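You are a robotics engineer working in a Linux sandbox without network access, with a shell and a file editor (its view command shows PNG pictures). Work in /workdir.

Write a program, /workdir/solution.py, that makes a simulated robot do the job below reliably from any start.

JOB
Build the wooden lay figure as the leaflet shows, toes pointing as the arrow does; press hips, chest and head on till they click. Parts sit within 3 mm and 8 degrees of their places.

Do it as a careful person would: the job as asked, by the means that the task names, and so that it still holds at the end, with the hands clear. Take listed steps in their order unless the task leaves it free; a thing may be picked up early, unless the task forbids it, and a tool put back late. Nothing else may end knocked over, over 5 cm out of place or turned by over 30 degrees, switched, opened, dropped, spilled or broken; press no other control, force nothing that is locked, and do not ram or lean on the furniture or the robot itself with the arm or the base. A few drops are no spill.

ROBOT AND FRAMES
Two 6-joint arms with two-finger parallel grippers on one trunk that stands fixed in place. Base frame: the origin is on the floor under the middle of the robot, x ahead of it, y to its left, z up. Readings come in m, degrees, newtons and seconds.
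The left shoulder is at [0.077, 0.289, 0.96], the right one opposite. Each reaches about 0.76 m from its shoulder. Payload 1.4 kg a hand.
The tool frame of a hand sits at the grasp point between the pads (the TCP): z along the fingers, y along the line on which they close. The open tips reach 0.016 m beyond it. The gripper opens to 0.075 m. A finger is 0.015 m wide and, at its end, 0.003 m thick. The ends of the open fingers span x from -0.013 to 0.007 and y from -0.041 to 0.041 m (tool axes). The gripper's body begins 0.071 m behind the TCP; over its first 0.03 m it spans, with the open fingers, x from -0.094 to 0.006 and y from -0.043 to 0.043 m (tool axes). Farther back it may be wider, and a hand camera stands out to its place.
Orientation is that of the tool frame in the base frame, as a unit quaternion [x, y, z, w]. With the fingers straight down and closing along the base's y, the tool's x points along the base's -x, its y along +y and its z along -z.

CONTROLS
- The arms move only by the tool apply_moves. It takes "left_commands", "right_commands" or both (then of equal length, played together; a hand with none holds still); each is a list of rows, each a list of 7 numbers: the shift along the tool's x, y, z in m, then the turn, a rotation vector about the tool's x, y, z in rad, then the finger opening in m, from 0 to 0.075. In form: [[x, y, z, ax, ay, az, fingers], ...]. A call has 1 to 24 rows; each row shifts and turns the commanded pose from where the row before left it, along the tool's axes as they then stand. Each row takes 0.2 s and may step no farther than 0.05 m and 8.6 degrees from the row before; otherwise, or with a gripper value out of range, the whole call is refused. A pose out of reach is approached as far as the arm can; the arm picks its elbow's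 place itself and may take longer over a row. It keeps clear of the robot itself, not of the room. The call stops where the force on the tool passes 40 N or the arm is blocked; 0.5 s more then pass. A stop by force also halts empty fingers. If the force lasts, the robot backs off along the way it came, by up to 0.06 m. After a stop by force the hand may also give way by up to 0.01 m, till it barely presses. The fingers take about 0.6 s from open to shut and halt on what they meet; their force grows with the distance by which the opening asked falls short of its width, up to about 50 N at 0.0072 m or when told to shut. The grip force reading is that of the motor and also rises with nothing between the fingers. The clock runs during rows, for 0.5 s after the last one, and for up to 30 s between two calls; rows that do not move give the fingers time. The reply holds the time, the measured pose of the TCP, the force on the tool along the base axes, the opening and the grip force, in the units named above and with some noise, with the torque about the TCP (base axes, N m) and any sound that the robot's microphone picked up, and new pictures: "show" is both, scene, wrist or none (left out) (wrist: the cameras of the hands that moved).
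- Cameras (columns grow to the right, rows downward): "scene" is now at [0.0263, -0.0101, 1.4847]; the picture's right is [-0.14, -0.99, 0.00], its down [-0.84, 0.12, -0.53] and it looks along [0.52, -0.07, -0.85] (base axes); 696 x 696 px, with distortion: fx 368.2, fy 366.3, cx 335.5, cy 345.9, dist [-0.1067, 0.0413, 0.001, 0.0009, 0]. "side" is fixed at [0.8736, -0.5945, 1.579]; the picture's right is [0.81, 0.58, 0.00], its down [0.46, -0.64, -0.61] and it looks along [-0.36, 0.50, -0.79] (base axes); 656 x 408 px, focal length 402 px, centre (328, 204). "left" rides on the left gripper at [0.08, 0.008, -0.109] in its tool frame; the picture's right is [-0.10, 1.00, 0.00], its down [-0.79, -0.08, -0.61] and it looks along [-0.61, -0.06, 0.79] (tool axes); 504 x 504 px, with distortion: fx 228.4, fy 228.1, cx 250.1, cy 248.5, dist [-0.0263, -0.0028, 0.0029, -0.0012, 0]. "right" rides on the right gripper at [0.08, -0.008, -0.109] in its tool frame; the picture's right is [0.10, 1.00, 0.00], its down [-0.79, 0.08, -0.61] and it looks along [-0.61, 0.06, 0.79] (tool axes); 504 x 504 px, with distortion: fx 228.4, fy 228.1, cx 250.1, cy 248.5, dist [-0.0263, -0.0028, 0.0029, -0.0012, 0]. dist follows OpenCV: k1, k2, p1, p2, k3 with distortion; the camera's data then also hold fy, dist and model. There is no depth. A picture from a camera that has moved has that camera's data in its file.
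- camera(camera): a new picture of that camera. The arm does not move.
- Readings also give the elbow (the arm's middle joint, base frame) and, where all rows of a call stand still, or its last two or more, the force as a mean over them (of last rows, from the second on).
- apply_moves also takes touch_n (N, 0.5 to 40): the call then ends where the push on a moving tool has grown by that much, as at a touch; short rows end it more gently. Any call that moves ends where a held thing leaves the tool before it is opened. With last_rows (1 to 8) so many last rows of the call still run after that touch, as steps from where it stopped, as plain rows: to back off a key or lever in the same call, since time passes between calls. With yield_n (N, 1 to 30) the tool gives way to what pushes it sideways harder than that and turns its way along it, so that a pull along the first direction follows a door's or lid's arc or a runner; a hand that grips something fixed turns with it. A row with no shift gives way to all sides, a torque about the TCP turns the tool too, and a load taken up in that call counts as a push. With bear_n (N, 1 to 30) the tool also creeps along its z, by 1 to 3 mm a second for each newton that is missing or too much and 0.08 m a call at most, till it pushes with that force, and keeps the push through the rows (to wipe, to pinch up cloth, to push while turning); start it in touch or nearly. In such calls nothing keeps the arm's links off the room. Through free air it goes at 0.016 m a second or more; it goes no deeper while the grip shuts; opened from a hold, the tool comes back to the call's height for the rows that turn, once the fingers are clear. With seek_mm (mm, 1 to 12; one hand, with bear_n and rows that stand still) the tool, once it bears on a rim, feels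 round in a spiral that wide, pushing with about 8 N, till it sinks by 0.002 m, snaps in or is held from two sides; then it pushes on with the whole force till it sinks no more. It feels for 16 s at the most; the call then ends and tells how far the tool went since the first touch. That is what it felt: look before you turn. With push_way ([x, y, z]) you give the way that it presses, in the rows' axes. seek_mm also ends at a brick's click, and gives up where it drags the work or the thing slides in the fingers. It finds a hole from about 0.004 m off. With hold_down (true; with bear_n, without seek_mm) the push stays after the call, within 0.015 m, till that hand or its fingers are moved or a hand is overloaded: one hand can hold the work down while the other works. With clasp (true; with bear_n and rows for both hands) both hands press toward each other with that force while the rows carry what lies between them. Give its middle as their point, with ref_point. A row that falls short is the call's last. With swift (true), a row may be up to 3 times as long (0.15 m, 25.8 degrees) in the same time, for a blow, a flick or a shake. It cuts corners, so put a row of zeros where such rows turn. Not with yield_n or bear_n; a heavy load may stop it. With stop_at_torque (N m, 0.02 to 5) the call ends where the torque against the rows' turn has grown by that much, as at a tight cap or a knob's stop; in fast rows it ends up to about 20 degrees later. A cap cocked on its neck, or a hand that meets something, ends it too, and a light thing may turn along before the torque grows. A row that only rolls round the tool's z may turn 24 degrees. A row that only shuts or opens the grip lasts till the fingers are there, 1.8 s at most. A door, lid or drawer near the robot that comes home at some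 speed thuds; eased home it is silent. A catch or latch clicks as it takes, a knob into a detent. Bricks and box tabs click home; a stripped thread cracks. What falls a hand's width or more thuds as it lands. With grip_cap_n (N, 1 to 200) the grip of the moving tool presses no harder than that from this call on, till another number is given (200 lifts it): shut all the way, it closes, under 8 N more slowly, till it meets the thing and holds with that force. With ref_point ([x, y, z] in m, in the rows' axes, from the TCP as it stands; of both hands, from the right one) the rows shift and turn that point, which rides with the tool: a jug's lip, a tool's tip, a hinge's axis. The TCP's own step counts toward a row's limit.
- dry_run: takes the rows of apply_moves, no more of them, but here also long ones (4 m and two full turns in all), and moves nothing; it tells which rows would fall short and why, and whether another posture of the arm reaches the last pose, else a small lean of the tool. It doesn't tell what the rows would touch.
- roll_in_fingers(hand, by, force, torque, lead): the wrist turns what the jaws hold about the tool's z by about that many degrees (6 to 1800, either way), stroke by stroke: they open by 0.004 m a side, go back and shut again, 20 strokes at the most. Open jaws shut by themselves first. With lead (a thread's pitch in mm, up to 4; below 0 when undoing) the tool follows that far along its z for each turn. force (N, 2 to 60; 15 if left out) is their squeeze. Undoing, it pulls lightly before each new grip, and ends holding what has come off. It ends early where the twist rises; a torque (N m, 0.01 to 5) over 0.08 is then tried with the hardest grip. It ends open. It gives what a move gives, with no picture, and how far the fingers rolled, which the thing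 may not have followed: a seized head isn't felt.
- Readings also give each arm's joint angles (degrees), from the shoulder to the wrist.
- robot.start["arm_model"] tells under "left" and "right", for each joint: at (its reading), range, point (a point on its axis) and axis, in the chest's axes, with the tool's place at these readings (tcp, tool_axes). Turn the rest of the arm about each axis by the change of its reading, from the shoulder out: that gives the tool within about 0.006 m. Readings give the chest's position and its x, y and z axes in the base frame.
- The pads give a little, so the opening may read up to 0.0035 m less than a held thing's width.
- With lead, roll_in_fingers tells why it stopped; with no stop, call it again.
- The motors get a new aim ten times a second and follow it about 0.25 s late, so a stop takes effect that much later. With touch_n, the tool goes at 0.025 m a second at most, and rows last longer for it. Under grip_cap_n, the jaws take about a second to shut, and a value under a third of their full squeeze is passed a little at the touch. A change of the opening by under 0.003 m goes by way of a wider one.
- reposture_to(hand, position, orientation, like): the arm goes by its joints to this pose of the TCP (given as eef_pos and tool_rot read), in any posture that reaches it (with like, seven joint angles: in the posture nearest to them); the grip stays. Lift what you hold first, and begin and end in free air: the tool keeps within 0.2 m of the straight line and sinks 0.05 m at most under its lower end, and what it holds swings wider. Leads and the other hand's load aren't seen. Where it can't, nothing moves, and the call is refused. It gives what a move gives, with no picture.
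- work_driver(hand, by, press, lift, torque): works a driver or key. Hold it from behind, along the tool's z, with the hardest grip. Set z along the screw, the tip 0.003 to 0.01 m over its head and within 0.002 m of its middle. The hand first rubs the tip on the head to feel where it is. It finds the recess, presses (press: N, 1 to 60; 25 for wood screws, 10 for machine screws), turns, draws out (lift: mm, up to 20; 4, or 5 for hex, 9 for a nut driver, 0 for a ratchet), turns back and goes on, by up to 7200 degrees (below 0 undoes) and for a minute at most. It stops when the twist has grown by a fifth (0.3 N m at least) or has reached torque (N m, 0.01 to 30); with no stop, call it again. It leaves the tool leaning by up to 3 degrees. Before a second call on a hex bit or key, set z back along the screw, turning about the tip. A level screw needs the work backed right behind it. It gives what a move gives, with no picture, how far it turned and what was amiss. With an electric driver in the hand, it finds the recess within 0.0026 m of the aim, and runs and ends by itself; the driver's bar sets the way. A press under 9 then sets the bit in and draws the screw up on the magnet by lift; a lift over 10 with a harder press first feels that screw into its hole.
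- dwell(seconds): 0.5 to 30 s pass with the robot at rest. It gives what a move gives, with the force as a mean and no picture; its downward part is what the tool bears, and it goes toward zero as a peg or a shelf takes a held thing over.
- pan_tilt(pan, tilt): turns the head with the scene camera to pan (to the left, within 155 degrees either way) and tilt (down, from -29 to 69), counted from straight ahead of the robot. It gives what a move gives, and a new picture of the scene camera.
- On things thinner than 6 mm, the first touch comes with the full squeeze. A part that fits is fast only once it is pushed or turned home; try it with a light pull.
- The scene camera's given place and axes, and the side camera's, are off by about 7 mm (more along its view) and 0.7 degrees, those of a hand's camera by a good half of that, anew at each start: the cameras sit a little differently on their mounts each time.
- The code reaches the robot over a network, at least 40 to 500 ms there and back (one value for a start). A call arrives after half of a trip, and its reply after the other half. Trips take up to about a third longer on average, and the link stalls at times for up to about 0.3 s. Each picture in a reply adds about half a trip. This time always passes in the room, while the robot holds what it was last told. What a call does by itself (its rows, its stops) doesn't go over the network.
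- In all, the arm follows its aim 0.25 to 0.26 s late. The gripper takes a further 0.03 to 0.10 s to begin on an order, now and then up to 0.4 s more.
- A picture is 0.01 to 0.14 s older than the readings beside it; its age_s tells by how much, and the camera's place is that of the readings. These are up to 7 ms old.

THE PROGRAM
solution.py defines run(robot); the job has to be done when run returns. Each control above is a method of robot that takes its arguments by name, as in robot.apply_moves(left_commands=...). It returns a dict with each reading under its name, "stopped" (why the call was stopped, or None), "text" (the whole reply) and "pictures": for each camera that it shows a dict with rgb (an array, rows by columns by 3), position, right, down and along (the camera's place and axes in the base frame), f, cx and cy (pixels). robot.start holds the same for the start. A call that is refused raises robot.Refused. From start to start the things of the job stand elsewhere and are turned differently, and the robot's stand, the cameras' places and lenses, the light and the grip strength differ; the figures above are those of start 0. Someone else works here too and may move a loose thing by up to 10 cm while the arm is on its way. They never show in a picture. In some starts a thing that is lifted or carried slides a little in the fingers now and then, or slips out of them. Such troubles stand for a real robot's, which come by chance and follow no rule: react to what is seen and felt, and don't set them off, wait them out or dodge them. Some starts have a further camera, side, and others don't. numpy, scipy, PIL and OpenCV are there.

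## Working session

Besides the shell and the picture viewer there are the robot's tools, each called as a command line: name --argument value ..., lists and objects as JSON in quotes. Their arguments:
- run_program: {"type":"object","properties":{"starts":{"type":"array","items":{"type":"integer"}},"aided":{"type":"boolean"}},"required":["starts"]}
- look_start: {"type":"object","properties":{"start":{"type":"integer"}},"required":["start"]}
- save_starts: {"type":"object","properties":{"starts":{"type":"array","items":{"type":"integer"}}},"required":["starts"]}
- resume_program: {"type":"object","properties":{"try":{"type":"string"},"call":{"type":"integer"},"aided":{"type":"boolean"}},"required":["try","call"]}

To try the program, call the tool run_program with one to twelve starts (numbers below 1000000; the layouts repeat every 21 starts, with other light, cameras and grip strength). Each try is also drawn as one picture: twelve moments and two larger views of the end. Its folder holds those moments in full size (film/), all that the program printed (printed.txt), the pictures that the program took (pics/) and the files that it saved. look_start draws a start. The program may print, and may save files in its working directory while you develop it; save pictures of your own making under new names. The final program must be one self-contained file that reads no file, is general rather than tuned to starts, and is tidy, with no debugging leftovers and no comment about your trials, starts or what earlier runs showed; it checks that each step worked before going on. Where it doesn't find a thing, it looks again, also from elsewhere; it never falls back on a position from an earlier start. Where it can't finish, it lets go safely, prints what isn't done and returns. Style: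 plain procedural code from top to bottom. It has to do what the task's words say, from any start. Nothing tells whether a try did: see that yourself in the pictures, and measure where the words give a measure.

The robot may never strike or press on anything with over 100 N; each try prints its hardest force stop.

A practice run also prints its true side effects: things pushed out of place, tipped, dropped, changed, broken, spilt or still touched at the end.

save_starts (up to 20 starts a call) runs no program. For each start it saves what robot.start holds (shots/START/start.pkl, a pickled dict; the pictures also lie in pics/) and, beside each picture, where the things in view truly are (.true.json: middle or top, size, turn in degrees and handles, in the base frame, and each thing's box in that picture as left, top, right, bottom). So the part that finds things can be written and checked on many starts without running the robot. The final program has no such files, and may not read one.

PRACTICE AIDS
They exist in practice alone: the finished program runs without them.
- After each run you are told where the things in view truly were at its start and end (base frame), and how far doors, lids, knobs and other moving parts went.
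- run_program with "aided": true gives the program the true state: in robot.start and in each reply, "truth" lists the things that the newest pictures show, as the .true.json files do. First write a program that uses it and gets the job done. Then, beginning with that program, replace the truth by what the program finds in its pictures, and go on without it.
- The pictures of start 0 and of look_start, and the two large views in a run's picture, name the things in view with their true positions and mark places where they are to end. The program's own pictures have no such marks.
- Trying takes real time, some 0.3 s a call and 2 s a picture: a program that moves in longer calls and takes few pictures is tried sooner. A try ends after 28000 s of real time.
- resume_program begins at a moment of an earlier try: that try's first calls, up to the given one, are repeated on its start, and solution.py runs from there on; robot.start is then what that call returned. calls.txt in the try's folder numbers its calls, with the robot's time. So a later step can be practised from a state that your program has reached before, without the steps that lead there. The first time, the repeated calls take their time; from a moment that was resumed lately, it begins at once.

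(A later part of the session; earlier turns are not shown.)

```bash
cd /workdir; cat src/65_motion.py src/70_plan.py
```

```text
# ---------------------------------------------------------------------------------------------------- moving

USUAL_SAG = np.array([0, .2, .1, 0, 0, 0]) * DEG
MOST_LAG = 9.7 * DEG


def read_pose(reply, hand):
    T = shift(reply[hand + '_eef_pos'])
    T[:3, :3] = Rotation.from_quat(reply[hand + '_tool_rot']).as_matrix()
    return T


def note(reply):
    """Takes a reply's readings into the estimate."""
    for hand in HANDS:
        q = joints_for(hand, read_pose(reply, hand))
        if not np.isfinite(q).all():
            a, s = np.array(reply[hand + '_joint angles']), -SIDE[hand]
            q = np.array([s * a[0], a[1], a[3], a[4], s * (a[5] - 90), s * a[6]]) * DEG
        travelled = q - world.joints.get(hand, q)
        age_play(hand, travelled)
        world.sag[hand] = USUAL_SAG + (world.sag[hand] - USUAL_SAG) * np.exp(-norm(travelled) / (40 * DEG))
        world.joints[hand], world.opening[hand] = q, reply[hand + '_opening']
    world.sounds += re.findall('snap|click|pop', str(reply.get('heard')))
    world.reply = reply
    return reply


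def take_command(hand):
    """Makes the pose at which the tool stands its commanded pose."""
    reply = world.reply
    world.aim[hand], world.sent[hand] = world.joints[hand], read_pose(reply, hand)
    try:
        note(world.robot.reposture_to(hand=hand, position=reply[hand + '_eef_pos'], orientation=reply[hand + '_tool_rot'],
                                      like=reply[hand + '_joint angles']))
    except world.robot.Refused:
        pass


def command(hand, q, push=None):
    """What to ask of the soft joints for the true posture q, with the tool pushing with the given force."""
    F = frames(hand, q)
    twists = joint_twists(F)
    push = world.push[hand] if push is None else push
    give = (push @ twists[:3] + np.cross(F[-1, :3, 3], push) @ twists[3:]) / STIFFNESS
    give /= max(1, abs(give).max() / MOST_LAG)
    return q - world.x[six(OFFSETS[hand])] - world.x[six(PLAYS[hand])] - world.sag[hand] + give


def rows_to(hand, tools):
    """Rows that lead the commanded pose through these poses; the robot counts in steps of 0.1 mm."""
    rows = []
    for tool in tools:
        step = np.round(difference(inverse(world.sent[hand]) @ tool, np.eye(4)), 4)
        world.sent[hand] = world.sent[hand] @ nudged(np.eye(4), step)
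        rows.append([*step.tolist(), world.grip[hand]])
    return rows


def mount(thing, step, height=0.):
    anchor(thing, 'mounted', step, pose(step) @ shift(UP * height), spread([.3, .3, 1], [.7, .7, 4 * (thing.shape.ways > 0)]))
    step.thing, step.good, thing.step = thing, False, None


def note_fall(thing):
    """A thing has left the fingers: it is taken to be on its rod or on the table below, till a look tells."""
    world.push[thing.parent], thing.doubted = np.zeros(3), True
    if thing.step:
        mount(thing, thing.step)
    else:
        set_loose(thing, shift(UP * (MAT_TOP - pose(thing)[Z, 3])) @ pose(thing), 5, 5)


def send(rows, **options):
    """Plays rows for one or both hands. After a stop, their commands start anew from where they stand."""
    reply = note(world.robot.apply_moves(**{hand + '_commands': rows[hand] for hand in rows}, **options))
    trouble = reply['stopped']
    for hand in HANDS:
        thing = held(hand)
        if reply['stopped'] and hand in rows:
            world.aim[hand], world.sent[hand] = world.joints[hand], read_pose(reply, hand)
        if thing and not world.grip[hand] and (world.opening[hand] < max(thing.width - .008, .001) or 'left the tool' in str(trouble)):
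            note_fall(thing)
            trouble = f'the {thing.kind} slipped out of the fingers'
    if trouble:
        raise Setback(trouble)
    return reply


def play(hand, commands, opening=None, **options):
    """Leads the arm's command through these joint angles, each taking one row or as many as it needs."""
    if not np.isfinite(commands).all():
        raise NoWay(f'the {hand} arm cannot reach')
    world.grip[hand] = world.grip[hand] if opening is None else float(np.clip(opening, 0, WIDEST))
    path = [world.aim[hand]]
    for q in commands:
        tools = frames(hand, np.linspace(path[-1], q, 9))[:, -1]
        steps = np.array([difference(a, b) for a, b in zip(tools[1:], tools)])
        count = int(8 * max(norm(steps[:, :3]).max() / .045, norm(steps[:, 3:]).max() / (8 * DEG))) + 1
        path += list(np.linspace(path[-1], q, count + 1)[1:])
    tools = frames(hand, np.array(path[1:]))[:, -1]
    for i in range(0, len(tools), 24):
        send({hand: rows_to(hand, tools[i:i + 24])}, **options)
    world.aim[hand] = path[-1]


def set_fingers(hand, opening, **options):
    play(hand, [world.aim[hand]], opening, **options)


def travel(hand, goal, opening=None):
    """Takes the arm to a posture by a free way."""
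    if opening and clearance(hand, true_joints(hand)[None], opening, room_spheres())[0] < 2 * LEAST_GAP:
        opening = None
    way = route(hand, goal, opening or world.opening[hand])
    play(hand, [world.aim[hand]] + [command(hand, q) for q in np.repeat(way, 2, axis=0)[:-1]], opening)
    if norm(difference(pose(hand), true_frames(hand, goal)[-1]) / spread(25, 10)) > 1:
        world.aim[hand] = world.joints[hand]
        raise Setback(f'the {hand} arm did not arrive')


def glide(hand, tool, learn=0., push=None, pace=1.):
    """Moves the tool straight to a pose, so smoothly that the joints trail their commands evenly.
    The share learn of what they trail by is asked for on top from then on. Returns how far off the tool ends."""
    goal = solve(hand, tool)
    if not np.isfinite(goal).all():
        raise NoWay(f'the {hand} arm cannot reach')
    start, end = frames(hand, np.array([world.aim[hand], command(hand, goal, push)]))[:, -1]
    change = difference(end, start)
    t = np.linspace(0, 1, int(2 * np.sqrt(max(norm(change[:3]), .1 * norm(change[3:])) / MM) / pace) + 4)[1:]
    play(hand, joints_for(hand, np.array([nudged(start, change * s) for s in t * t * (3 - 2 * t)])))
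    world.sag[hand] = np.clip(world.sag[hand] + learn * (true_joints(hand) - goal), -3 * DEG, 3 * DEG)
    return (inverse(tool) @ pose(hand))[:3, 3]


def relax(hand):
    """Takes away whatever the tool pushes with."""
    world.push[hand] = np.zeros(3)
    glide(hand, pose(hand), pace=1.5)


def back(tool, distance):
    """A tool pose drawn back along its fingers."""
    return tool @ shift(0, 0, -distance)


def go_home(*hands):
    """Takes the arms out of the way; the other arm goes first if it bars the way."""
    for hand in hands:
        if sweep_length(true_joints(hand), HOME[hand]) > .04:
            try:
                travel(hand, HOME[hand], None if held(hand) else WIDEST)
            except NoWay:
                for mover in OTHER[hand], hand:
                    travel(mover, HOME[mover], None if held(mover) else WIDEST)


def look(*cameras):
    """New views from the scene camera or from the given hands, with the arms at rest."""
    rows = {h: [[0.] * 6 + [world.grip[h]]] for h in HANDS if h in cameras or 'scene' in cameras}
    reply = send(rows, show='scene' if 'scene' in cameras else 'wrist')
    return [classify(new_view(camera, reply['pictures'][camera])) for camera in cameras]


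def behind(eye, points, spheres):
    """Whether any of the spheres stands between the eye and one of the points."""
    rays, offsets = unit(points - eye), spheres[:, :3] - eye
    along = np.clip(rays @ offsets.T, 0, norm(points - eye)[:, None] - .01)
    return (norm(offsets - along[..., None] * rays[:, None]) < spheres[:, 3]).any()


def viewpoint(hand, probes, preference, spheres, screens=(), hiders=NOTHING):
    """The posture that shows the probes to the hand's camera; preference(directions, distances) is a further cost."""
    target, screens = probes.mean(0), [(pose(world.mat), LEAFLET), *screens]
    swing, tilt, below, distance = grid(np.arange(-90, 91, 15) * DEG, np.arange(-15, 76, 10) * DEG,
                                        np.array([8, 20, 30]) * DEG, [.14, .18, .22, .28, .35, .45]).T
    tools = aimed(heading(target - SHOULDER[hand]) + swing, tilt)
    directions = (tools @ turn(Y, -below))[:, :3, Z]
    eyes = target - directions * distance[:, None]
    q = solve(hand, shift(eyes) @ tools @ shift(-LENS[hand]))
    cost = strain(hand, q) + preference(directions, distance) + (30 * DEG - below)
    order = np.argsort(cost)[:np.isfinite(cost).sum()]
    for some in np.array_split(order, len(order) // 60 + 1):
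        for i in some[clearance(hand, q[some], WIDEST, spheres) > TRAVEL_GAP] if len(some) else ():
            if not screened(eyes[i], probes, screens, .004).any() and not behind(eyes[i], probes, hiders):
                return q[i]
    raise NoWay(f'the {hand} hand has no place to look from')


# ---------------------------------------------------------------------------------------------------- planning grips

PADS = np.array([(0, 0, 7), (2, 0, 12.5)]) * MM
TILTS = np.r_[np.arange(-180, 180, 15), 8, 22, 38, 49, 55] * DEG
SPARE, APPROACH, HOVER, ENGAGED = .02, .055, .025, .012
SNUG = np.array([0, 0, 0, 2 * MM])
REGRIP_COST = 5


def leaflet_steps():
    """The seats in the leaflet's order, each fixed to its base. length is how far the rod or pin stands out beyond it."""
    rigid = new_thing('seat').at

    def step(kind, base, seat, length, press=False):
        return Record(kind=kind, parent=next(t for t in world.things if t.kind == base), T=seat, at=rigid, length=length,
                      press=press, thing=None, presses=0, good=False, mends=0, failures=[])
    legs = [step(kind, 'stand', rod @ shift(0, 0, z), LEG_ROD_LENGTH - z)
            for kind, z in (('foot', 0), ('shin', .013), ('knee', .0622), ('thigh', .0762)) for rod in LEG_RODS]
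    trunk = [step('hips', 'stand', shift(0, 0, .150), .013, True), step('waist', 'hips', shift(0, 0, .030), .026),
             step('chest', 'hips', shift(0, 0, .0437), .0123, True), step('head', 'chest', shift(0, 0, .0533), .011, True)]
    arms = [step(kind, 'chest', rod @ shift(0, 0, z), ARM_ROD_LENGTH - z)
            for kind, z in (('upper arm', .009), ('forearm', .051), ('hand', .086)) for rod in ARM_RODS]
    return legs + trunk + arms


def alike(shape):
    """The turns that leave a shape as it is."""
    turns = turn(Z, np.linspace(0, 2 * np.pi, shape.ways or 24, endpoint=False))
    return np.r_[turns, turns @ shift(0, 0, shape.height) @ turn(X, np.pi)] if shape.flips else turns


def grips_of(thing):
    """For each place to grip a thing: tool poses in its frame, by symmetry and tilt, and their costs.
    A foot may also be taken askew, as the closing fingers turn it straight, or by heel and toe if need be."""
    grips = []
    for point, azimuths, width in thing.shape.grips:
        azimuths = azimuths or (range(0, 360 // thing.shape.ways, 15) if thing.shape.ways else [0])
        azimuth, tilt, pad = grid(np.array(azimuths) * DEG, TILTS, [0, 1]).T
        at, tools = shift(np.array(point) * MM), aimed(azimuth, tilt) @ shift(-PADS[pad.astype(int)])
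        holds = alike(thing.shape)[:, None] @ at @ tools
        for askew in (0, 20, 35, 50) if thing.kind == 'foot' and width < 20 and upright(pose(thing)) else (0,):
            takes = at @ turn(Z, np.array([[askew], [-askew]]) * DEG) @ tools if askew else holds
            grips.append(Record(point=point, width=width * MM, opening=width * MM + SPARE + .4 * askew * MM, takes=takes, holds=holds,
                                cost=.7 * pad + (askew / 30) ** 2 + 9 * (width > 40)))
    return grips


def worst_costs(hand, stations, opening, spheres):
    """The highest cost, by strain and tightness, met at a series of stations, each an array of tool poses.
    It is infinite where one is out of reach or touches something."""
    postures = np.zeros((len(stations),) + stations[0].shape[:-2] + (6,))
    strains, tightness = np.zeros((2,) + postures.shape[1:-1])
    for q, tools in zip(postures, stations):
        ok = np.isfinite(strains)
        q[ok] = solve(hand, tools[ok])
        strains[ok] = np.maximum(strains[ok], strain(hand, q[ok]))
    for q in postures:
        ok = np.isfinite(strains + tightness)
        if ok.any():
            gap = clearance(hand, q[ok], opening, spheres)
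            tightness[ok] = np.maximum(tightness[ok], np.where(gap > LEAST_GAP, 2 * np.exp((LEAST_GAP - gap) / .005), np.inf))
    return strains + tightness


def pick_costs(hand, thing, T, tools, opening):
    """The costs of taking up, or of putting down, a thing that rests at T with these tool poses."""
    spheres = np.vstack([room_spheres([thing]), moved(T, thing.shape.spheres) - [0, 0, 0, LEAST_GAP]])
    tools = T @ tools
    stations = [tools, tools @ shift(0, 0, -APPROACH), tools @ shift(0, 0, -APPROACH / 2), shift(UP * .03) @ tools]
    return worst_costs(hand, stations, opening, spheres)


def thread_costs(hand, thing, step, tools, width):
    """The costs of threading a thing held with these tool poses, and how far above its seat it has to be let go."""
    seat, spheres, opening = pose(step), room_spheres([thing]) - SNUG, width + SPARE / 2
    engaged = 0 if step.press else max(step.length - (ENGAGED if step.parent.kind != 'chest' else thing.shape.height / 2), 0)
    heights = np.linspace(step.length + HOVER, engaged, 4)
    cost = worst_costs(hand, [seat @ shift(0, 0, z) @ tools for z in heights], opening, spheres)
    drop, going = np.full(cost.shape, engaged, float), np.isfinite(cost)
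    for z in np.array([100, 80, 60, 45, 35, 25, 15, 8, 2]) * MM:
        if z < engaged and step.parent.kind != 'chest':
            going[going] = worst_costs(hand, [seat @ shift(0, 0, z) @ tools[going]], opening, spheres) < cost[going] + 2
            drop[going] = z
    ok = np.isfinite(cost)
    freed = seat @ shift(drop[ok, None] * UP) @ tools[ok]
    cost[ok] = np.maximum(cost[ok], worst_costs(hand, [freed @ shift(0, 0, -z) for z in (.02, .04)], opening, spheres))
    lean = np.arccos(np.clip(-(seat @ tools)[..., Z, Z], -1, 1))
    cost += shunned(step, hand, tools) + step.press * (lean / (25 * DEG)) ** 2
    return cost + drop / .02 * (step.parent.kind != 'chest'), drop


def free_rests(thing, orientations, count):
    """Poses for a thing on the mat with room round them, spread over where the hands work best."""
    spots, radius = grid(np.arange(.32, .62, .02), np.arange(-.4, .41, .02), [MAT_TOP]), norm(thing.shape.spheres[:, :2]).max() + .015
    spheres = np.vstack([room_spheres([thing]), moved(pose(world.mat), chain((.09, 0, 0), (.09, .4, 0), .04, .02))])
    room = (norm(spots[:, None, :2] - spheres[:, :2]) - spheres[:, 3]).min(1) - radius
    wishes = [(.43, -.17), (.43, .17), (.44, -.3), (.44, .3), (.54, -.12), (.54, .12)][:count]
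    cost = np.where(on_mat(spots, -min(radius, .04) - .025) & (room > .008), .3 * np.exp(-room / .025), np.inf)
    return [shift(spots[(cost + norm(spots[:, :2] - wish)).argmin()]) @ T for wish in wishes if np.isfinite(cost.min())
            for T in orientations]


def best_move(ways, takes, puts):
    """The cheapest of the hands and grips, given the costs of taking and of putting for each of them."""
    best = Record(cost=np.inf)
    for (hand, grip), take, put in zip(ways, takes, puts):
        cost = take.min(0) + put + grip.cost
        k = cost.argmin()
        if cost[k] < best.cost:
            i = take[:, k].argmin()
            best = Record(cost=cost[k], hand=hand, width=grip.width, opening=grip.opening, take=grip.takes[i, k],
                          hold=grip.holds[i % len(grip.holds), k], rest=None)
    return best


def plan_move(thing, put_costs, rests=None):
    """How to take a thing to its goal, if need be by way of a rest from which it can be gripped better.
    With no put_costs, how to take it to any of the rests."""
    ways = [(hand, grip) for grip in grips_of(thing) for hand in HANDS]
    takes = [pick_costs(hand, thing, pose(thing), g.takes, g.opening) + shunned(thing, hand, g.takes) for hand, g in ways]
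    puts = put_costs and [put_costs(hand, g) for hand, g in ways]
    best = best_move(ways, takes, puts) if puts else Record(cost=np.inf)
    if best.cost < REGRIP_COST + 3 or not any(np.isfinite(take).any() for take in takes):
        return best
    for rest in rests or free_rests(thing, resting_poses(thing.shape, 1 if upright(pose(thing)) else 8), 4):
        costs = {(hand, g.point): pick_costs(hand, thing, rest, g.holds, g.opening) for hand, g in ways if g.takes is g.holds}
        there = [costs[hand, g.point] for hand, g in ways]
        first = best_move(ways, takes, [cost.min(0) for cost in there])
        if puts and first.cost < 2 * best.cost:
            first.cost = (first.cost + best_move(ways, there, puts).cost) / 2
        first.cost += REGRIP_COST + 3 * (1 - rest[Z, Z])
        if first.cost < best.cost:
            best, first.rest = first, rest
    return best


def shunned(thing, hand, tools):
    """A cost for tool poses like those that have failed on this thing or seat."""
    cost = np.zeros(tools.shape[:-2])
    for failed_hand, failed in thing.failures:
        cost += 3 * (failed_hand == hand) * np.exp(-norm((pose(thing) @ tools - failed)[..., :3, Z]) / .4)
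    return cost


def plan_step(steps):
    """The best next move for the open steps of one kind; with two alike, the other is kept in mind."""
    things = [t for t in world.things if t.kind == steps[0].kind and t.state == 'loose']
    known = {}

    def put_costs(j, hand, grip):
        if (j, hand, grip.point) not in known:
            known[j, hand, grip.point] = thread_costs(hand, things[0], steps[j], grip.holds, grip.width)[0].min(0)
        return known[j, hand, grip.point]
    moves = [[plan_move(t, partial(put_costs, j)) for j in range(len(steps))] for t in things]
    costs = np.minimum([[move.cost for move in row] for row in moves], 100)
    pairs = costs[::-1, ::-1] if costs.shape == (2, 2) else 0
    i, j = np.unravel_index((1.01 * costs + pairs).argmin(), costs.shape)
    if np.isfinite(moves[i][j].cost):
        return things[i], steps[j], moves[i][j]
    return make_room(things[i])


def make_room(thing):
    """For a thing that no grip takes to its place, a move that puts it, or one of its neighbours, elsewhere."""
    for other in sorted(world.things[1:], key=lambda t: norm(pose(t)[:2, 3] - pose(thing)[:2, 3])):
        if other.state == 'loose' and other.removals < 2 and norm(pose(other)[:2, 3] - pose(thing)[:2, 3]) < .17:
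            move = plan_move(other, None)
            if np.isfinite(move.cost):
                other.removals += 1
                return other, None, move
    raise Setback(f'no grip takes the {thing.kind} to its place')
```

```bash
cd /workdir; cat src/75_survey.py src/90_run.py
```

```text
# ---------------------------------------------------------------------------------------------------- looking round

SURVEY = {'right': [(-.12, -.36, -35, 55), (.08, -.3, 10, 40), (.05, -.12, 40, 50), (-.14, -.14, -20, 70), (-.1, .05, 20, 45)],
          'left': [(-.12, .36, 35, 55), (-.03, .25, -35, 45), (-.16, .12, 20, 70), (-.03, -.02, -10, 40), (-.14, -.14, -25, 50)]}


def look_down(hand, target, swing, dip, distance):
    """A view of a place on the table from about this side, this steeply and this far; none if the arm has no way."""
    wish = aimed(heading(target - SHOULDER[hand]) + swing * DEG, (90 - dip) * DEG)[:3, Z]
    go_home(OTHER[hand])
    spheres, hiders = np.vstack([room_spheres(), arm_at(OTHER[hand], HOME[OTHER[hand]], WIDEST)]), present_spheres()
    try:
        travel(hand, viewpoint(hand, target[None], lambda d, r: 5 * norm(d - wish) + 12 * abs(r - distance), spheres,
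                               hiders=hiders[norm(hiders[:, :2] - target[:2]) > .03] * [1, 1, 1, distance < .2]), WIDEST)
    except NoWay:
        return []
    return look(hand)


def look_round():
    """Views from both hands that cover the mat; they differ a little from time to time."""
    return [view for hand in HANDS for x, y, swing, dip in SURVEY[hand]
            for view in look_down(hand, apply(pose(world.mat), np.array([x, y, 0])), swing + world.random.normal() * 8, dip, .3)]


def look_closely(place):
    """Two near views of a place on the table."""
    for hand in sorted(HANDS, key=lambda h: -SIDE[h] * place[Y]):
        views = [view for swing, dip in ((25, 70), (-30, 42)) for view in look_down(hand, place, swing * SIDE[hand], dip, .15)]
        if views:
            break
    return views


def fit_in_turn(views, sources, rounds):
    """Fits views that were taken one after the other, with the arms moving in between."""
    for view in views:
        for hand in HANDS:
            age_play(hand, np.ones(6))
        fit_outlines([view], sources, rounds)
    for hand in HANDS:
        age_play(hand, np.full(6, 3))
    for view in views:
        place_camera(view)


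def identify(views):
    """Finds the lost things in the views. What leaves doubt is looked at closely and judged once more."""
    seen = []
    for last in False, False, False, True:
        sought = lost()
        if not sought:
            break
        last_places = np.array([pose(t)[:3, 3] for t in sought])
        strays = sorted(recognise(views, sought), key=lambda place: norm(last_places - place).min())[:2 * len(lost())]
        doubted = [t for t in sought if t.state != 'lost' and t.doubted]
        places = [apply(pose(t), t.shape.middle) for t in doubted] + strays
        places = [place for place in places if all(norm(place - other) > .025 for other in seen)]
        if last or not places:
            break
        for place in sorted(places, key=lambda place: place[Y]):
            views = views + look_closely(place)
            seen.append(place)
        for thing in doubted:
            thing.state = 'lost'
    for thing in present():
        thing.doubted = False


def survey():
    """Finds the mat and the parts, and with them the errors of the arms and cameras."""
    for thing in world.things:
        thing.state = 'lost'
    go_home(*HANDS)
    note(world.robot.pan_tilt(pan=-5, tilt=55))
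    scene, = look('scene')
    T, _ = find_mat([scene], on_plane(.6, 0, 0), np.arange(-70, 71, 3) * DEG, .35, .01)
    anchor(world.mat, 'fixed', None, T, spread([15, 15, 0], [0, 0, 2]))
    views = [scene] + look_round()
    balance(views)
    views = [classify(view) for view in views]
    for things, doubt, rounds in ([world.stand], 8, 8), (world.things, 3, 5):
        recognise(views[:len(things)], things)
        for thing in present():
            loosen(thing, spread([doubt, doubt, 0], 0))
        world.P[:len(ROBOT_DOUBT), :len(ROBOT_DOUBT)] += np.diag((ROBOT_DOUBT / 3) ** 2)
        loosen(world.mat, spread([5, 5, 0], [0, 0, .5]))
        fit_in_turn(views, (fingertips, mat_edges, features), rounds)
        for thing in world.things:
            thing.state = 'lost'
    identify(views)
    world.surveyed = True


def take_stock(thorough):
    """Checks with the scene camera that the loose things are where they should be, and looks for those that are not."""
    go_home(*HANDS)
    scene, = look('scene')
    fit_outlines([scene], (features,))
    unsure = [step for step in world.steps if step.thing and step.thing.doubted]
    for thing in present():
        shown, share = support(thing, [scene])
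        trace_low(thing, shown, share)
        if thing.doubted and thing.state != 'held' and thing is not world.stand or thing.state == 'loose' and shown > 7 and share < .3:
            thing.state = 'lost'
    if lost() and not thorough:
        identify([scene])
    if lost() or thorough:
        views = [scene] + look_round()
        for thing in [t for t in present() if thorough and t.state == 'loose' and t is not world.stand]:
            thing.state = 'lost'
        identify(views)
    for step in unsure:
        if step.thing.state == 'lost':
            step.thing.state, step.thing.doubted = 'mounted', False
        else:
            step.thing, step.mends = None, 0
    if lost():
        raise Setback(f'the {lost()[0].kind} cannot be found')


def hunt(views, thing, sigma):
    """Moves a thing's estimate, by about sigma at most, to where its outline best matches the wood in the views."""
    bare = [cv2.GaussianBlur(view.material[BARE], (0, 0), 1.5) for view in views]
    axes, pivot = pose(thing.parent)[:3, :3], shift(thing.shape.middle)
    for scale in 1, .6, .3, .15:
        steps = world.random.normal(size=(500, 6)) * sigma * scale * np.linspace(0, 1.5, 500)[:, None]
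        middle, score = (pose(thing) @ pivot)[:3, 3], -np.square(steps / (sigma + 1e-9)).sum(1) * 20
        for view, image in zip(views, bare):
            for f in [f for f in features(view) if f.thing is thing and f.material in (LIGHT, DARK, SOMBRE)]:
                points = f.points + (steps[:, None, :3] + np.cross(steps[:, None, 3:], (f.points - middle) @ axes)) @ axes.T
                pixels = project(view, points.reshape(-1, 3))[0].reshape(len(steps), -1, 2)
                score += (sample(image, pixels + 2 * f.normals) - sample(image, pixels - 2 * f.normals)).sum(1)
        thing.T = nudged(thing.T @ pivot, steps[score.argmax()]) @ inverse(pivot)


def refit(views, *doubts):
    """Fits the views, allowing each (thing, sigma) to have moved that much or, if need be, much more.
    Returns the things that cannot be fitted; the estimate then stays as it was."""
    def saved():
        return world.x.copy(), world.P.copy(), [thing.T for thing, _ in doubts]

    def restore(state):
        world.x, world.P = state[0].copy(), state[1].copy()
        for (thing, _), T in zip(doubts, state[2]):
            thing.T = T
        for view in views:
            place_camera(view)

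    before, tries, wide = saved(), [], [False] * len(doubts)
    for _ in range(2):
        restore(before)
        for (thing, sigma), search in zip(doubts, wide):
            if search:
                hunt(views, thing, 10 * sigma)
            loosen(thing, sigma * (5 if search else 1), apply(thing.T, thing.shape.middle))
        fit_outlines(views)
        shown, shares = np.array([support(thing, views) for thing, _ in doubts]).T
        shares[shown < 8] = 1
        tries.append((shares.sum() - .1 * sum(wide), shares, saved()))
        wide = shares < .8
        if not wide.any():
            break
    _, shares, state = max(tries, key=lambda t: t[0])
    misfits = [thing for (thing, _), share in zip(doubts, shares) if share < .55]
    restore(before if misfits else state)
    return misfits


def confirm(views, *doubts):
    for thing in refit(views, *doubts):
        thing.doubted = thing.state != 'mounted'
        raise Setback(f'the {thing.kind} is not where it should be')


# ---------------------------------------------------------------------------------------------------- the job

MOST_STALLS = 7


def place_stand():
    """Sets the stand where both arms reach it well, with one rod toward each of them."""
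    stand, T = world.stand, pose(world.stand)
    spots = np.r_[[T[:3, 3]], grid(np.arange(.38, .58, .01), np.arange(-.15, .151, .01), [MAT_TOP])]
    spheres = room_spheres([stand])
    room = (norm(spots[:, None, :2] - spheres[:, :2]) - spheres[:, 3]).min(1) - .062
    cost = .1 * np.exp(-room / .02) + norm(spots[:, :2] - [.42, 0])
    cost[1:][~on_mat(spots[1:], -.068) | (room[1:] < .008)] = np.inf
    if cost[0] > cost.min() + .03 or abs(T[X, X]) > .35:
        move = plan_move(stand, None, [shift(spots[cost.argmin()]) @ turn(Z, yaw * DEG) for yaw in (-90, 90)])
        if not np.isfinite(move.cost):
            raise Setback('no grip moves the stand')
        trace('stand to', move.rest[:3, 3], cost.min(), move.cost)
        pick(stand, move)
        put_down(stand, move.rest)


def add_part(steps):
    """Makes one move toward filling one of these seats."""
    thing, step, move = plan_step(steps)
    pick(thing, move)
    if move.rest is None:
        thread(thing, step)
    else:
        put_down(thing, move.rest)


def build():
    """Goes on with the leaflet from wherever the figure stands. The feet are looked at once more at the end."""
    if not any(step.thing for step in world.steps):
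        place_stand()
    for _ in range(150):
        empty = [step for step in world.steps if not step.thing]
        unsure = [step for step in world.steps if step.thing and not step.good and step.mends < 3]
        if open_joints() > 0:
            step = min((s for s in world.steps if s.press and s.thing), key=lambda s: s.presses)
            if step.presses > 5:
                return
            press(step)
        elif unsure:
            unsure[0].mends += 1
            inspect(unsure[0])
            if not unsure[0].good and unsure[0].mends < 3:
                mend(unsure[0])
        elif empty:
            add_part([step for step in empty if step.kind == empty[0].kind])
        elif not world.reviewed:
            world.reviewed = True
            for step in world.steps[:2]:
                step.good, step.mends = False, 0
        else:
            return


def clear_away():
    """Puts down what the hands hold and takes them out of the way."""
    for hand in HANDS:
        withdraw(hand)
    go_home(*HANDS)
    for hand in HANDS:
        if held(hand):
            set_aside(held(hand))
            go_home(hand)


def set_up(robot):
    world.robot, world.joints, world.opening, world.random = robot, {}, {}, np.random.default_rng(0)
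    world.sag, world.sounds, world.surveyed, world.reviewed = {h: USUAL_SAG for h in HANDS}, [], False, False
    start_estimate()
    note(robot.start)
    world.aim, world.sent, world.grip, world.push = {}, {}, {h: WIDEST for h in HANDS}, {h: np.zeros(3) for h in HANDS}
    world.tint = {camera: np.ones(3) for camera in MOUNTS}
    world.mount = {h: inverse(read_pose(robot.start, h)) @ camera_pose(robot.start['pictures'][h]) for h in HANDS}
    world.steps = leaflet_steps()
    for hand in HANDS:
        take_command(hand)


def recover(thorough):
    """Frees the hands and finds out where everything is now."""
    for hand in HANDS:
        withdraw(hand)
    if not world.surveyed:
        survey()
    take_stock(thorough)
    for hand in HANDS:
        take_command(hand)
    clear_away()


def work():
    """Builds the figure, and starts again from what it finds after each setback, as long as it gets on."""
    stalls = 0
    while stalls < MOST_STALLS:
        done = sum(step.thing is not None for step in world.steps)
        try:
            recover(thorough=stalls % 3 == 2)
            return build()
        except (Setback, world.robot.Refused, ValueError) as setback:
            print('Setback:', setback)
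            trace('CAUGHT', setback)
            stalls = 0 if sum(step.thing is not None for step in world.steps) > done else stalls + 1


def run(robot):
    set_up(robot)
    work()
    for _ in range(3):
        try:
            clear_away()
            break
        except (Setback, robot.Refused) as setback:
            print('Setback:', setback)
    faults = [f'a {s.kind} is not on' if not s.thing else f'a {s.kind} may not sit right' for s in world.steps if not s.good]
    faults += ['a joint of the trunk has not clicked'] * (open_joints() > 0)
    print('Not done: ' + '; '.join(faults) if faults else 'The figure is built.')
```

```bash
cd /workdir; cat src/80_act.py; cat dev/hooks.py; cat tools/g.sh tools/tr.sh tools/ed.py
```

```text
# ---------------------------------------------------------------------------------------------------- handling

ON_TABLE, IN_FINGERS = spread([.7, .7, 0], [0, 0, .7]), spread([.3, .15, .3], [.4, .8, .4])
WEIGHTS, GRIP_FORCES, LIGHT_GRIP = {'stand': 5.5}, {'stand': 200, 'hips': 25, 'chest': 25, 'head': 20}, 10
PRESS_FORCES = {'hips': 9, 'chest': 9, 'head': 16}
PRESS_SPOTS = {'hips': ((.013, .030), (WIDEST, .004)), 'chest': ((.013, .0533), (.036, .051)), 'head': ((0, .046),)}
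SEAT_HEIGHT_LIMIT, SEAT_TURN_LIMIT = 2.5 * MM, 4 * DEG


def on_rod(thing):
    """How much a mounted thing may shift and turn between two looks."""
    return spread([.1, .1, 1], [.2, .2, 2 * (thing.shape.ways > 0)])


def grasp_of(thing):
    """The pose of the tool that holds a thing, in the thing's frame."""
    return inverse(pose(thing)) @ pose(thing.parent)


def grip(thing, move, *doubts):
    """Closes the fingers on a thing, looking at it twice on the way."""
    hand = move.hand
    thing.failures.append((hand, pose(thing) @ move.take))
    travel(hand, solve(hand, back(pose(thing) @ move.take, APPROACH)), move.opening)
    if abs(world.grip[hand] - move.opening) > MM:
        set_fingers(hand, move.opening)
    confirm(look(hand), *doubts)
    for distance in .025, .012:
        glide(hand, back(pose(thing) @ move.take, distance), learn=.8, pace=1.3)
    refit(look(hand), *doubts)
    for _ in range(4):
        miss = glide(hand, pose(thing) @ move.take, learn=.7)
        trace('  miss', miss * 1e3)
        if norm(miss * [.5, 1, .5]) < 1.2 * MM:
            break
    set_fingers(hand, move.width + .003)
    set_fingers(hand, 0, grip_cap_n=GRIP_FORCES.get(thing.kind, LIGHT_GRIP))
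    if not max(move.width - .006, .0015) < world.opening[hand] < move.width + .004:
        thing.doubted = thing.state == 'loose'
        raise Setback(f'the fingers did not shut on the {thing.kind}')
    miss = shift((inverse(pose(hand)) @ pose(thing) @ move.take)[:3, 3] * [1, 0, 1])
    anchor(thing, 'held', hand, pose(hand) @ miss @ inverse(move.hold), spread([1, .6, 1], 3), PADS[0])
    thing.width = move.width


def pick(thing, move):
    hand = move.hand
    go_home(OTHER[hand])
    grip(thing, move, (thing, ON_TABLE))
    world.push[hand] = UP * WEIGHTS.get(thing.kind, 0)
    glide(hand, shift(UP * .03) @ pose(hand), pace=1.5)
    refit(look(hand), (thing, IN_FINGERS))
    thing.failures.pop()


def put_down(thing, rest):
    hand, turns, opening = thing.parent, alike(thing.shape), thing.width + SPARE
    goal = rest @ turns[pick_costs(hand, thing, rest, turns @ grasp_of(thing), opening).argmin()]
    travel(hand, solve(hand, shift(UP * .03) @ goal @ grasp_of(thing)))
    refit(look(hand), (thing, IN_FINGERS))
    glide(hand, shift(UP * .007) @ goal @ grasp_of(thing), learn=.9)
    world.push[hand] = np.zeros(3)
    glide(hand, shift(UP * -.002) @ goal @ grasp_of(thing))
    set_fingers(hand, opening)
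    set_loose(thing, shift((pose(thing) - goal)[:3, 3] * [1, 1, 0]) @ goal, 2, 4)
    glide(hand, back(pose(hand), APPROACH), pace=2)
    confirm(look(hand), (thing, ON_TABLE))


def set_aside(thing):
    """Puts a held thing down on a free spot, upright if the hand can."""
    tools, rests = alike(thing.shape) @ grasp_of(thing), free_rests(thing, resting_poses(thing.shape, 8), 6)
    costs = [pick_costs(thing.parent, thing, rest, tools, thing.width + SPARE).min() + 5 * (not upright(rest)) for rest in rests]
    if not np.isfinite(min(costs, default=np.inf)):
        raise Setback(f'there is no place to put the {thing.kind} down')
    put_down(thing, rests[np.argmin(costs)])


# ---------------------------------------------------------------------------------------------------- threading

def tool_at(thing, step, height):
    """The tool pose that holds the thing this far above its seat."""
    return pose(step) @ shift(0, 0, height) @ thing.turned @ grasp_of(thing)


def mouth(thing, step):
    """Where the mouth of the held thing's bore is, counted from its seat."""
    return (inverse(pose(step)) @ pose(thing) @ inverse(thing.turned))[:3, 3]


def watch(thing, step, way):
    """Sets the free hand where its camera sees the rod's tip from the side, clear of the other arm's way."""
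    hand, watcher = thing.parent, OTHER[thing.parent]
    tip, row = pose(step) @ shift(0, 0, step.length), pose(world.stand)[:3, X]
    F = true_frames(hand, solve(hand, tool_at(thing, step, step.length)))
    across = unit(np.cross(tip[:3, Z], tip[:3, 3] - apply(F[-1], LENS[hand])))

    def preference(directions, distances):
        in_line = np.exp(-np.square((directions @ np.cross(UP, row)) / .25))
        return 12 * distances - 6 * abs(directions @ across) + 2 * abs(directions[:, Z] + .3) + 2 * in_line
    spheres = np.vstack([room_spheres(), arm_at(hand, way, thing.width)])
    screens = [(F[-1], piece) for piece in hand_pieces(hand, thing.width)] + [(F[i], piece) for i, piece in ARM_PIECES]
    travel(watcher, viewpoint(watcher, apply(tip, grid([0], [0], [-.011, -.003])), preference, spheres, screens), WIDEST)


def lower(thing, step, height, stride):
    """Leads the thing down its rod to this height, stride by stride. Returns whether it followed."""
    start = mouth(thing, step)[Z]
    for goal in np.linspace(start, height, int((start - height) / stride) + 2)[1:] if start > height + MM else ():
        glide(thing.parent, tool_at(thing, step, goal))
        trace('  lower', np.r_[goal, mouth(thing, step)] * 1e3, world.reply[thing.parent + '_contact_force'])
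        if mouth(thing, step)[Z] > goal + max(.003, .3 * stride):
            return False
    return True


def lift_off(thing, step):
    """Lifts the held thing along its rod till it is clear of the tip."""
    rise = max(step.length + HOVER - mouth(thing, step)[Z], 0)
    glide(thing.parent, shift(pose(step)[:3, Z] * rise) @ pose(thing.parent))


def enter(thing, step):
    """Brings the bore over the rod and on to it."""
    hand, tip = thing.parent, step.length
    for _ in range(5):
        confirm(look(*HANDS), (thing, IN_FINGERS), *figure_doubts())
        for height in .017, .009:
            glide(hand, tool_at(thing, step, tip + height), learn=.8)
        confirm(look(*HANDS), (thing, IN_FINGERS), *figure_doubts())
        for _ in range(4):
            glide(hand, tool_at(thing, step, tip + .0035), learn=.6)
            trace('  aim', mouth(thing, step) * 1e3 - [0, 0, tip * 1e3])
            if norm(mouth(thing, step)[:2]) < .8 * MM:
                break
        lower(thing, step, max(tip - .009, .002), .006)
        confirm(look(*HANDS), (thing, IN_FINGERS), *figure_doubts())
        trace('mouth', mouth(thing, step) * 1e3 - [0, 0, tip * 1e3])
        if mouth(thing, step)[Z] < tip - (.0025 if step.press else .004) and norm(mouth(thing, step)[:2]) < .0015:
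            return
        lift_off(thing, step)
    raise Setback(f'the {thing.kind} did not find its rod')


def push_on(thing, step):
    """Pushes a tight-fitting part far enough on to stand by itself."""
    for force in 1.5, 3, 4.5:
        if mouth(thing, step)[Z] > .003:
            glide(thing.parent, tool_at(thing, step, mouth(thing, step)[Z] - MM), push=-UP * force)
            trace('  push', force, mouth(thing, step) * 1e3)
    relax(thing.parent)


def open_joints():
    """How many of the parts that have to click are on but not fast, going by the sounds heard."""
    return sum(s.press and s.thing is not None for s in world.steps) - world.sounds.count('snap') + world.sounds.count('pop')


def figure_doubts():
    """How much the figure may have moved between two looks; a trunk with an open joint can sway."""
    sway = spread([.1, .1, .3], [2, .5, .5]) if open_joints() > 0 else spread(.02, .05)
    return [(world.stand, ON_TABLE)] + [(s.thing, sway) for s in world.steps if s.press and s.thing]


def bear_down(hand, touch, most_force, most_depth):
    """Pushes down from a pose, harder and harder, till something is heard. The figure gives way sideways,
    so the tool is steered back over it before the force is raised."""
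    sounds, force, aside = len(world.sounds), 0, np.zeros(3)
    for _ in range(2 * most_force + 6):
        depth = max((touch - pose(hand))[Z, 3], 0)
        if len(world.sounds) > sounds or depth > most_depth or force > most_force:
            break
        glide(hand, shift(aside - UP * (depth + MM / 2)) @ touch, push=-UP * force)
        drift = (pose(hand) - touch)[:3, 3] * [1, 1, 0]
        trace('press', force, (pose(hand) - touch)[:3, 3] * 1e3, aside * 1e3, world.reply[hand + '_contact_force'])
        aside -= .6 * drift
        force += norm(drift) < .0025
    relax(hand)


def press(step):
    """Presses a part down till its joint clicks: with the fingertips astride its pin or neck or, where they
    have no room, with its sides between the fingers."""
    kind, spheres, thing = step.kind, room_spheres() - SNUG, step.thing
    azimuth, tilt = grid(np.array(range(0, 360, 15) if kind == 'head' else (90, 270)) * DEG, np.arange(10, 86, 5) * DEG).T
    for opening, top in PRESS_SPOTS[kind]:
        clamps = opening == WIDEST
        tools = shift(UP * top) @ aimed(azimuth, tilt) @ shift(-FINGERTIP[0] * [1, 0, 1 - clamps / 2])
        stations = [back(pose(thing) @ shift(UP * .004) @ tools, z) for z in (0, .02, .04)]
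        costs = np.array([worst_costs(h, stations, opening, spheres) + 6 * tilt ** 2 + shunned(thing, h, tools)
                          + 3 * norm((pose(h) - stations[2])[:, :3, 3]) for h in HANDS])
        if np.isfinite(costs.min()):
            break
    else:
        raise Setback(f'no hand can press on the {kind}')
    i, k = np.unravel_index(costs.argmin(), costs.shape)
    hand, tool = HANDS[i], tools[k]
    trace('press with', hand, np.array([opening, azimuth[k] / DEG, tilt[k] / DEG, costs.min()]))
    step.presses += 1
    go_home(OTHER[hand])
    travel(hand, solve(hand, stations[2][k]), opening)
    set_fingers(hand, opening)
    for distance in .015, 0:
        confirm(look(hand), *figure_doubts())
        glide(hand, back(pose(thing) @ shift(UP * .004) @ tool, distance), learn=.8)
    if clamps:
        set_fingers(hand, 0, grip_cap_n=15)
    snaps, touch = world.sounds.count('snap'), pose(hand) if clamps else pose(thing) @ tool
    bear_down(hand, touch, PRESS_FORCES[kind], .005 + max(seat_error(step)[0], 0))
    set_fingers(hand, opening) if clamps else glide(hand, shift(UP * .005) @ touch)
    glide(hand, back(pose(hand), .04), pace=1.5)
    if world.sounds.count('snap') > snaps:
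        anchor(thing, 'mounted', step, pose(step), spread(.2, .5))
    else:
        thing.failures.append((hand, touch))
    refit(look(hand), *figure_doubts())


def release(thing, step):
    """Lets go of a thing that is on its rod and draws the hand back."""
    hand, height = thing.parent, max(mouth(thing, step)[Z], 0) * (thing.kind == 'head')
    set_fingers(hand, thing.width + SPARE / 2)
    mount(thing, step, height)
    loosen(world.stand, spread([3, 3, 0], [0, 0, 3]) * (step.parent is world.stand))
    glide(hand, back(pose(hand), .04), pace=1.5)


def seat(thing, step, height):
    """Takes a thing that is on its rod down to this height, lets go and sees whether it sits right."""
    push_on(thing, step) if step.press else lower(thing, step, height, .01 if step.parent.kind == 'chest' else .03)
    release(thing, step)
    views = look(*HANDS)
    step.good = not refit(views, (thing, on_rod(thing)), *figure_doubts()) and support(thing, views)[0] > 14 \
        and sits_right(step) and thing.kind != 'hand'


def seat_error(step):
    """How far a mounted thing sits above its seat, and how far it is turned on it."""
    T = inverse(pose(step)) @ pose(step.thing)
    return T[Z, 3], heading(T[:2, X]) * (step.thing.shape.ways > 0)


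def sits_right(step):
    height, turned = seat_error(step)
    trace('seated', step.kind, np.array([height * 1e3, turned / DEG]))
    return step.press or abs(height) < SEAT_HEIGHT_LIMIT and abs(turned) < SEAT_TURN_LIMIT


def thread(thing, step):
    hand, turns = thing.parent, alike(thing.shape)
    costs, drops = thread_costs(hand, thing, step, turns @ grasp_of(thing), thing.width)
    if not np.isfinite(costs.min()):
        raise Setback(f'the {thing.kind} is held too awkwardly')
    thing.turned, drop = turns[costs.argmin()], drops[costs.argmin()]
    last = tool_at(thing, step, drop)
    way = solve(hand, np.array([tool_at(thing, step, step.length + HOVER), last, last @ shift(0, 0, -.04)]))
    step.failures.append((hand, last))
    travel(hand, way[0])
    watch(thing, step, way)
    thing.step = step
    enter(thing, step)
    seat(thing, step, drop)
    step.failures.pop()


def inspect(step):
    """Looks closely at a mounted thing, with one camera from the side and one from as far along its rod as may be."""
    thing, stand, axis = step.thing, world.stand, pose(step)[:3, Z]
    probes, hiders = apply(pose(thing), thing.shape.middle)[None], present_spheres([thing])
    near = 'left' if axis[Y] + probes[0, Y] > 0 else 'right'
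    go_home(*HANDS)
    for hand, steep in (near, thing.shape.ways > 0), (OTHER[near], False):
        spheres = np.vstack([room_spheres(), arm_at(OTHER[hand], true_joints(OTHER[hand]), WIDEST)])
        travel(hand, viewpoint(hand, probes, lambda d, r: 25 * r + 5 * abs(np.arccos(-d @ axis) - (0 if steep else 1.3)),
                               spheres, hiders=hiders[hiders[:, 3] > .004]), WIDEST)
    misfits = refit(look(*HANDS), (thing, 2 * on_rod(thing)), (stand, ON_TABLE))
    if misfits:
        thing.doubted = misfits[0] is thing and not step.press
        raise Setback(f'the {misfits[0].kind} is not where it should be')
    step.good = sits_right(step)


def mend(step):
    """Grips a mounted thing once more, to turn it straight or to press it home."""
    thing, best = step.thing, Record(cost=np.inf)
    spheres = np.vstack([room_spheres([thing]), moved(pose(thing), thing.shape.spheres) - SNUG]) - SNUG
    for hand, g in [(hand, g) for g in grips_of(thing) for hand in HANDS if g.takes is g.holds]:
        holds, opening = g.holds.reshape(-1, 4, 4), g.width + SPARE * .6
        now = pose(thing) @ holds
        stations = [now, pose(step) @ holds] + [now @ shift(0, 0, -z) for z in (APPROACH / 2, APPROACH)]
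        cost = worst_costs(hand, stations, opening, spheres) + shunned(thing, hand, holds)
        cost += step.press * (2 * np.arccos(-holds[:, Z, Z].clip(-1, 1))) ** 2
        if cost.min() < best.cost:
            best = Record(cost=cost.min(), hand=hand, width=g.width, opening=opening, take=holds[cost.argmin()],
                          hold=holds[cost.argmin()], rest=None)
    if not np.isfinite(best.cost):
        raise Setback(f'the mounted {thing.kind} cannot be gripped')
    go_home(OTHER[best.hand])
    grip(thing, best, (thing, on_rod(thing)), (world.stand, ON_TABLE))
    thing.turned, thing.step = np.eye(4), step
    for _ in range(2):
        glide(best.hand, tool_at(thing, step, mouth(thing, step)[Z]), learn=.6)
    seat(thing, step, 0)


def withdraw(hand):
    """Takes a hand clear of what it was working on. A part that is well on its rod is left there."""
    thing = held(hand)
    if thing and thing.step:
        step, where = thing.step, mouth(thing, thing.step)
        if norm(where[:2]) < .002 and where[Z] < step.length - min(ENGAGED, step.length / 2):
            release(thing, step)
        else:
            lift_off(thing, step)
            thing.step = None
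    elif not thing:
        if not world.grip[hand]:
            set_fingers(hand, world.opening[hand] + .015)
        q = solve(hand, np.array([pose(hand), back(pose(hand), .04)]))
        now, then = clearance(hand, q, world.opening[hand], room_spheres()) if np.isfinite(strain(hand, q[1])) else (1, 1)
        if now < min(then, TRAVEL_GAP / 2):
            glide(hand, back(pose(hand), .04), pace=1.5)


# ==== development hooks (not part of the final program) ====
import pickle as _pk, time as _tm, os as _os, sys as _sys, traceback as _tb
cv2.setNumThreads(1)
np.set_printoptions(precision=2, suppress=True, linewidth=220, legacy='1.25')
_D = Record(n=0, depth=0, save=True, t0=_tm.time(), snap=0, out=_sys.stdout)
def trace(*a):
    print(f"[{_D.n:4d} {getattr(world, 'reply', {}).get('time', 0):6.0f}s cpu{_tm.process_time():4.0f}]" + '  ' * _D.depth, *a, flush=True, file=_D.out)
def trace_low(thing, shown, share):
    if share < .6: trace('  stock', thing.kind, shown, round(share, 2))
class _Timeout(BaseException): pass
class _Logged:
    def __init__(s, robot):
        s.robot, s.start, s.Refused = robot, robot.start, robot.Refused; _os.makedirs('log', exist_ok=True); s.keep('start', {}, robot.start)
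    def keep(s, name, kw, r):
        if not _D.save: return
        e = {k: v for k, v in r.items() if k != 'pictures'}
        e['pictures'] = {c: dict(p, rgb=cv2.imencode('.png', np.ascontiguousarray(p['rgb'], np.uint8))[1]) for c, p in (r.get('pictures') or {}).items() if c != 'side'}
        _pk.dump((name, kw, e), open(f'log/{_D.n:04d}.pkl', 'wb'))
    def __getattr__(s, name):
        def call(**kw):
            if _tm.time() - _D.t0 > 4500: raise _Timeout()
            r = getattr(s.robot, name)(**kw); _D.n += 1; s.keep(name, kw, r)
            snd = [l for l in r.get('text', '').split('\n') if 'sound' in l or 'heard' in l]
            if snd or r.get('stopped'): trace('   ', snd, r.get('stopped'))
            return r
        return call
def _snapshot(name, args):
    if _D.save:
        _pk.dump(({k: v for k, v in vars(world).items() if k not in ('robot', 'reply')}, args), open(f'log/{_D.n:04d}_{name}.snap', 'wb'))
def _say(a):
    if hasattr(a, 'kind') and hasattr(a, 'state'): return f'{a.kind}@{np.round(pose(a)[:3, 3], 3).tolist()}' + (f' lean{np.degrees(np.arccos(np.clip(pose(a)[2, 2], -1, 1))):.0f}')
    if hasattr(a, 'hold'): return f"{a.hand} cost {a.cost:.1f} tilt {np.degrees(np.arccos(np.clip(-a.hold[2, 2], -1, 1))):.0f}" + (' REST' if a.rest is not None else '')
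    if hasattr(a, 'length'): return f'{a.kind} seat {np.round(pose(a)[:3, 3], 3).tolist()}'
    return a if isinstance(a, str) else ''
def _wrap(name):
    f = globals()[name]
    def g(*a, **k):
        trace(name, *[_say(x) for x in a]) if name != 'add_part' else None; _snapshot(name, a); _D.depth += 1
        try: return f(*a, **k)
        except Setback as e: trace('SETBACK', e); raise
        except ValueError: _tb.print_exc(file=_D.out); raise
        finally: _D.depth -= 1
    globals()[name] = g
for _n in ('survey', 'place_stand', 'add_part', 'pick', 'put_down', 'thread', 'recover', 'take_stock', 'set_aside', 'mend', 'inspect', 'seat', 'press'):
    if _n in globals(): _wrap(_n)
def _draw(v, k=1.5):
    im = cv2.resize((255 * (v.rgb[..., ::-1] / 255.) ** .7).astype(np.uint8), None, fx=k, fy=k, interpolation=cv2.INTER_CUBIC)
    for f in features(v) + fingertips(v):
        for p in np.round(((f.pixels + .5) * k - .5) * 16).astype(np.int32): cv2.circle(im, (int(p[0]), int(p[1])), 9, (0, 255, 0) if f.material is not None else (255, 0, 255), -1, cv2.LINE_AA, 4)
    return im[::-1, ::-1] if v.camera != 'scene' else im
_refit = refit
def refit(views, *doubts, **k):
    try: return _refit(views, *doubts, **k)
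    finally:
        trace('  fit', '+'.join(v.camera[0] for v in views), *[f'{t.kind} {support(t, views)[0]:.0f}/{support(t, views)[1]:.2f}' for t, _ in doubts], *[f'open {world.opening[h] * 1e3:.1f}' for h in HANDS if held(h)])
        for v in views:
            place_camera(v); cv2.imwrite(f'log/{_D.n:04d}_{v.camera}.jpg', _draw(v))
_survey = survey
def survey():
    _survey(); trace(*[_say(t) if t.state != 'lost' else t.kind + ' LOST' for t in world.things])
    for h in HANDS: trace(h, world.x[six(OFFSETS[h])] / DEG, world.x[six(TOOLS[h])][:3] * 1e3)
_run = run
def run(robot):
    if _D.save: _os.makedirs('log', exist_ok=True); _D.out = open('log/trace.txt', 'w')
    try: _run(_Logged(robot))
    except (Exception, _Timeout) as e: _tb.print_exc(file=_D.out); print('EXC', repr(e)[:150])
    import resource; trace('end; real', round(_tm.time() - _D.t0), 'MB', resource.getrusage(resource.RUSAGE_SELF).ru_maxrss // 1024)
#!/bin/bash
# tools/g.sh RUN FROM TO [grep -v pattern]
awk -v a=$2 -v b=$3 '{n=substr($0,2,4)+0} n>=a && n<=b' /workdir/runs/$1/log/trace.txt | grep -Ev "${4:-stock| found }" | sed -E 's/ cpu *[0-9]+//; s/ +/ /g; s/^\[ ?/[/' | uniq | cut -c1-${W:-140}
#!/bin/bash
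# tools/tr.sh RUN [grep -v pattern] : compact trace
for d in /workdir/runs/$1*; do echo "== $(basename $d)"; grep -Ev "${2:- fit | settle | lower |mouth }" $d/log/trace.txt | sed -E 's/ cpu *[0-9]+//; s/ +/ /g' | cut -c1-${W:-150} | tail -${N:-200}; done
def sub(f, a, b):
    f='/workdir/'+f; s=open(f).read(); assert s.count(a)==1, (f,a[:60],s.count(a)); open(f,'w').write(s.replace(a,b))
def between(f, a, b, new):
    """replaces from the start of a up to the start of b (None: the end)"""
    f='/workdir/'+f; s=open(f).read(); assert s.count(a)==1,(f,a,s.count(a)); i=s.index(a); j=s.index(b,i+1) if b else len(s); open(f,'w').write(s[:i]+new+s[j:])
```

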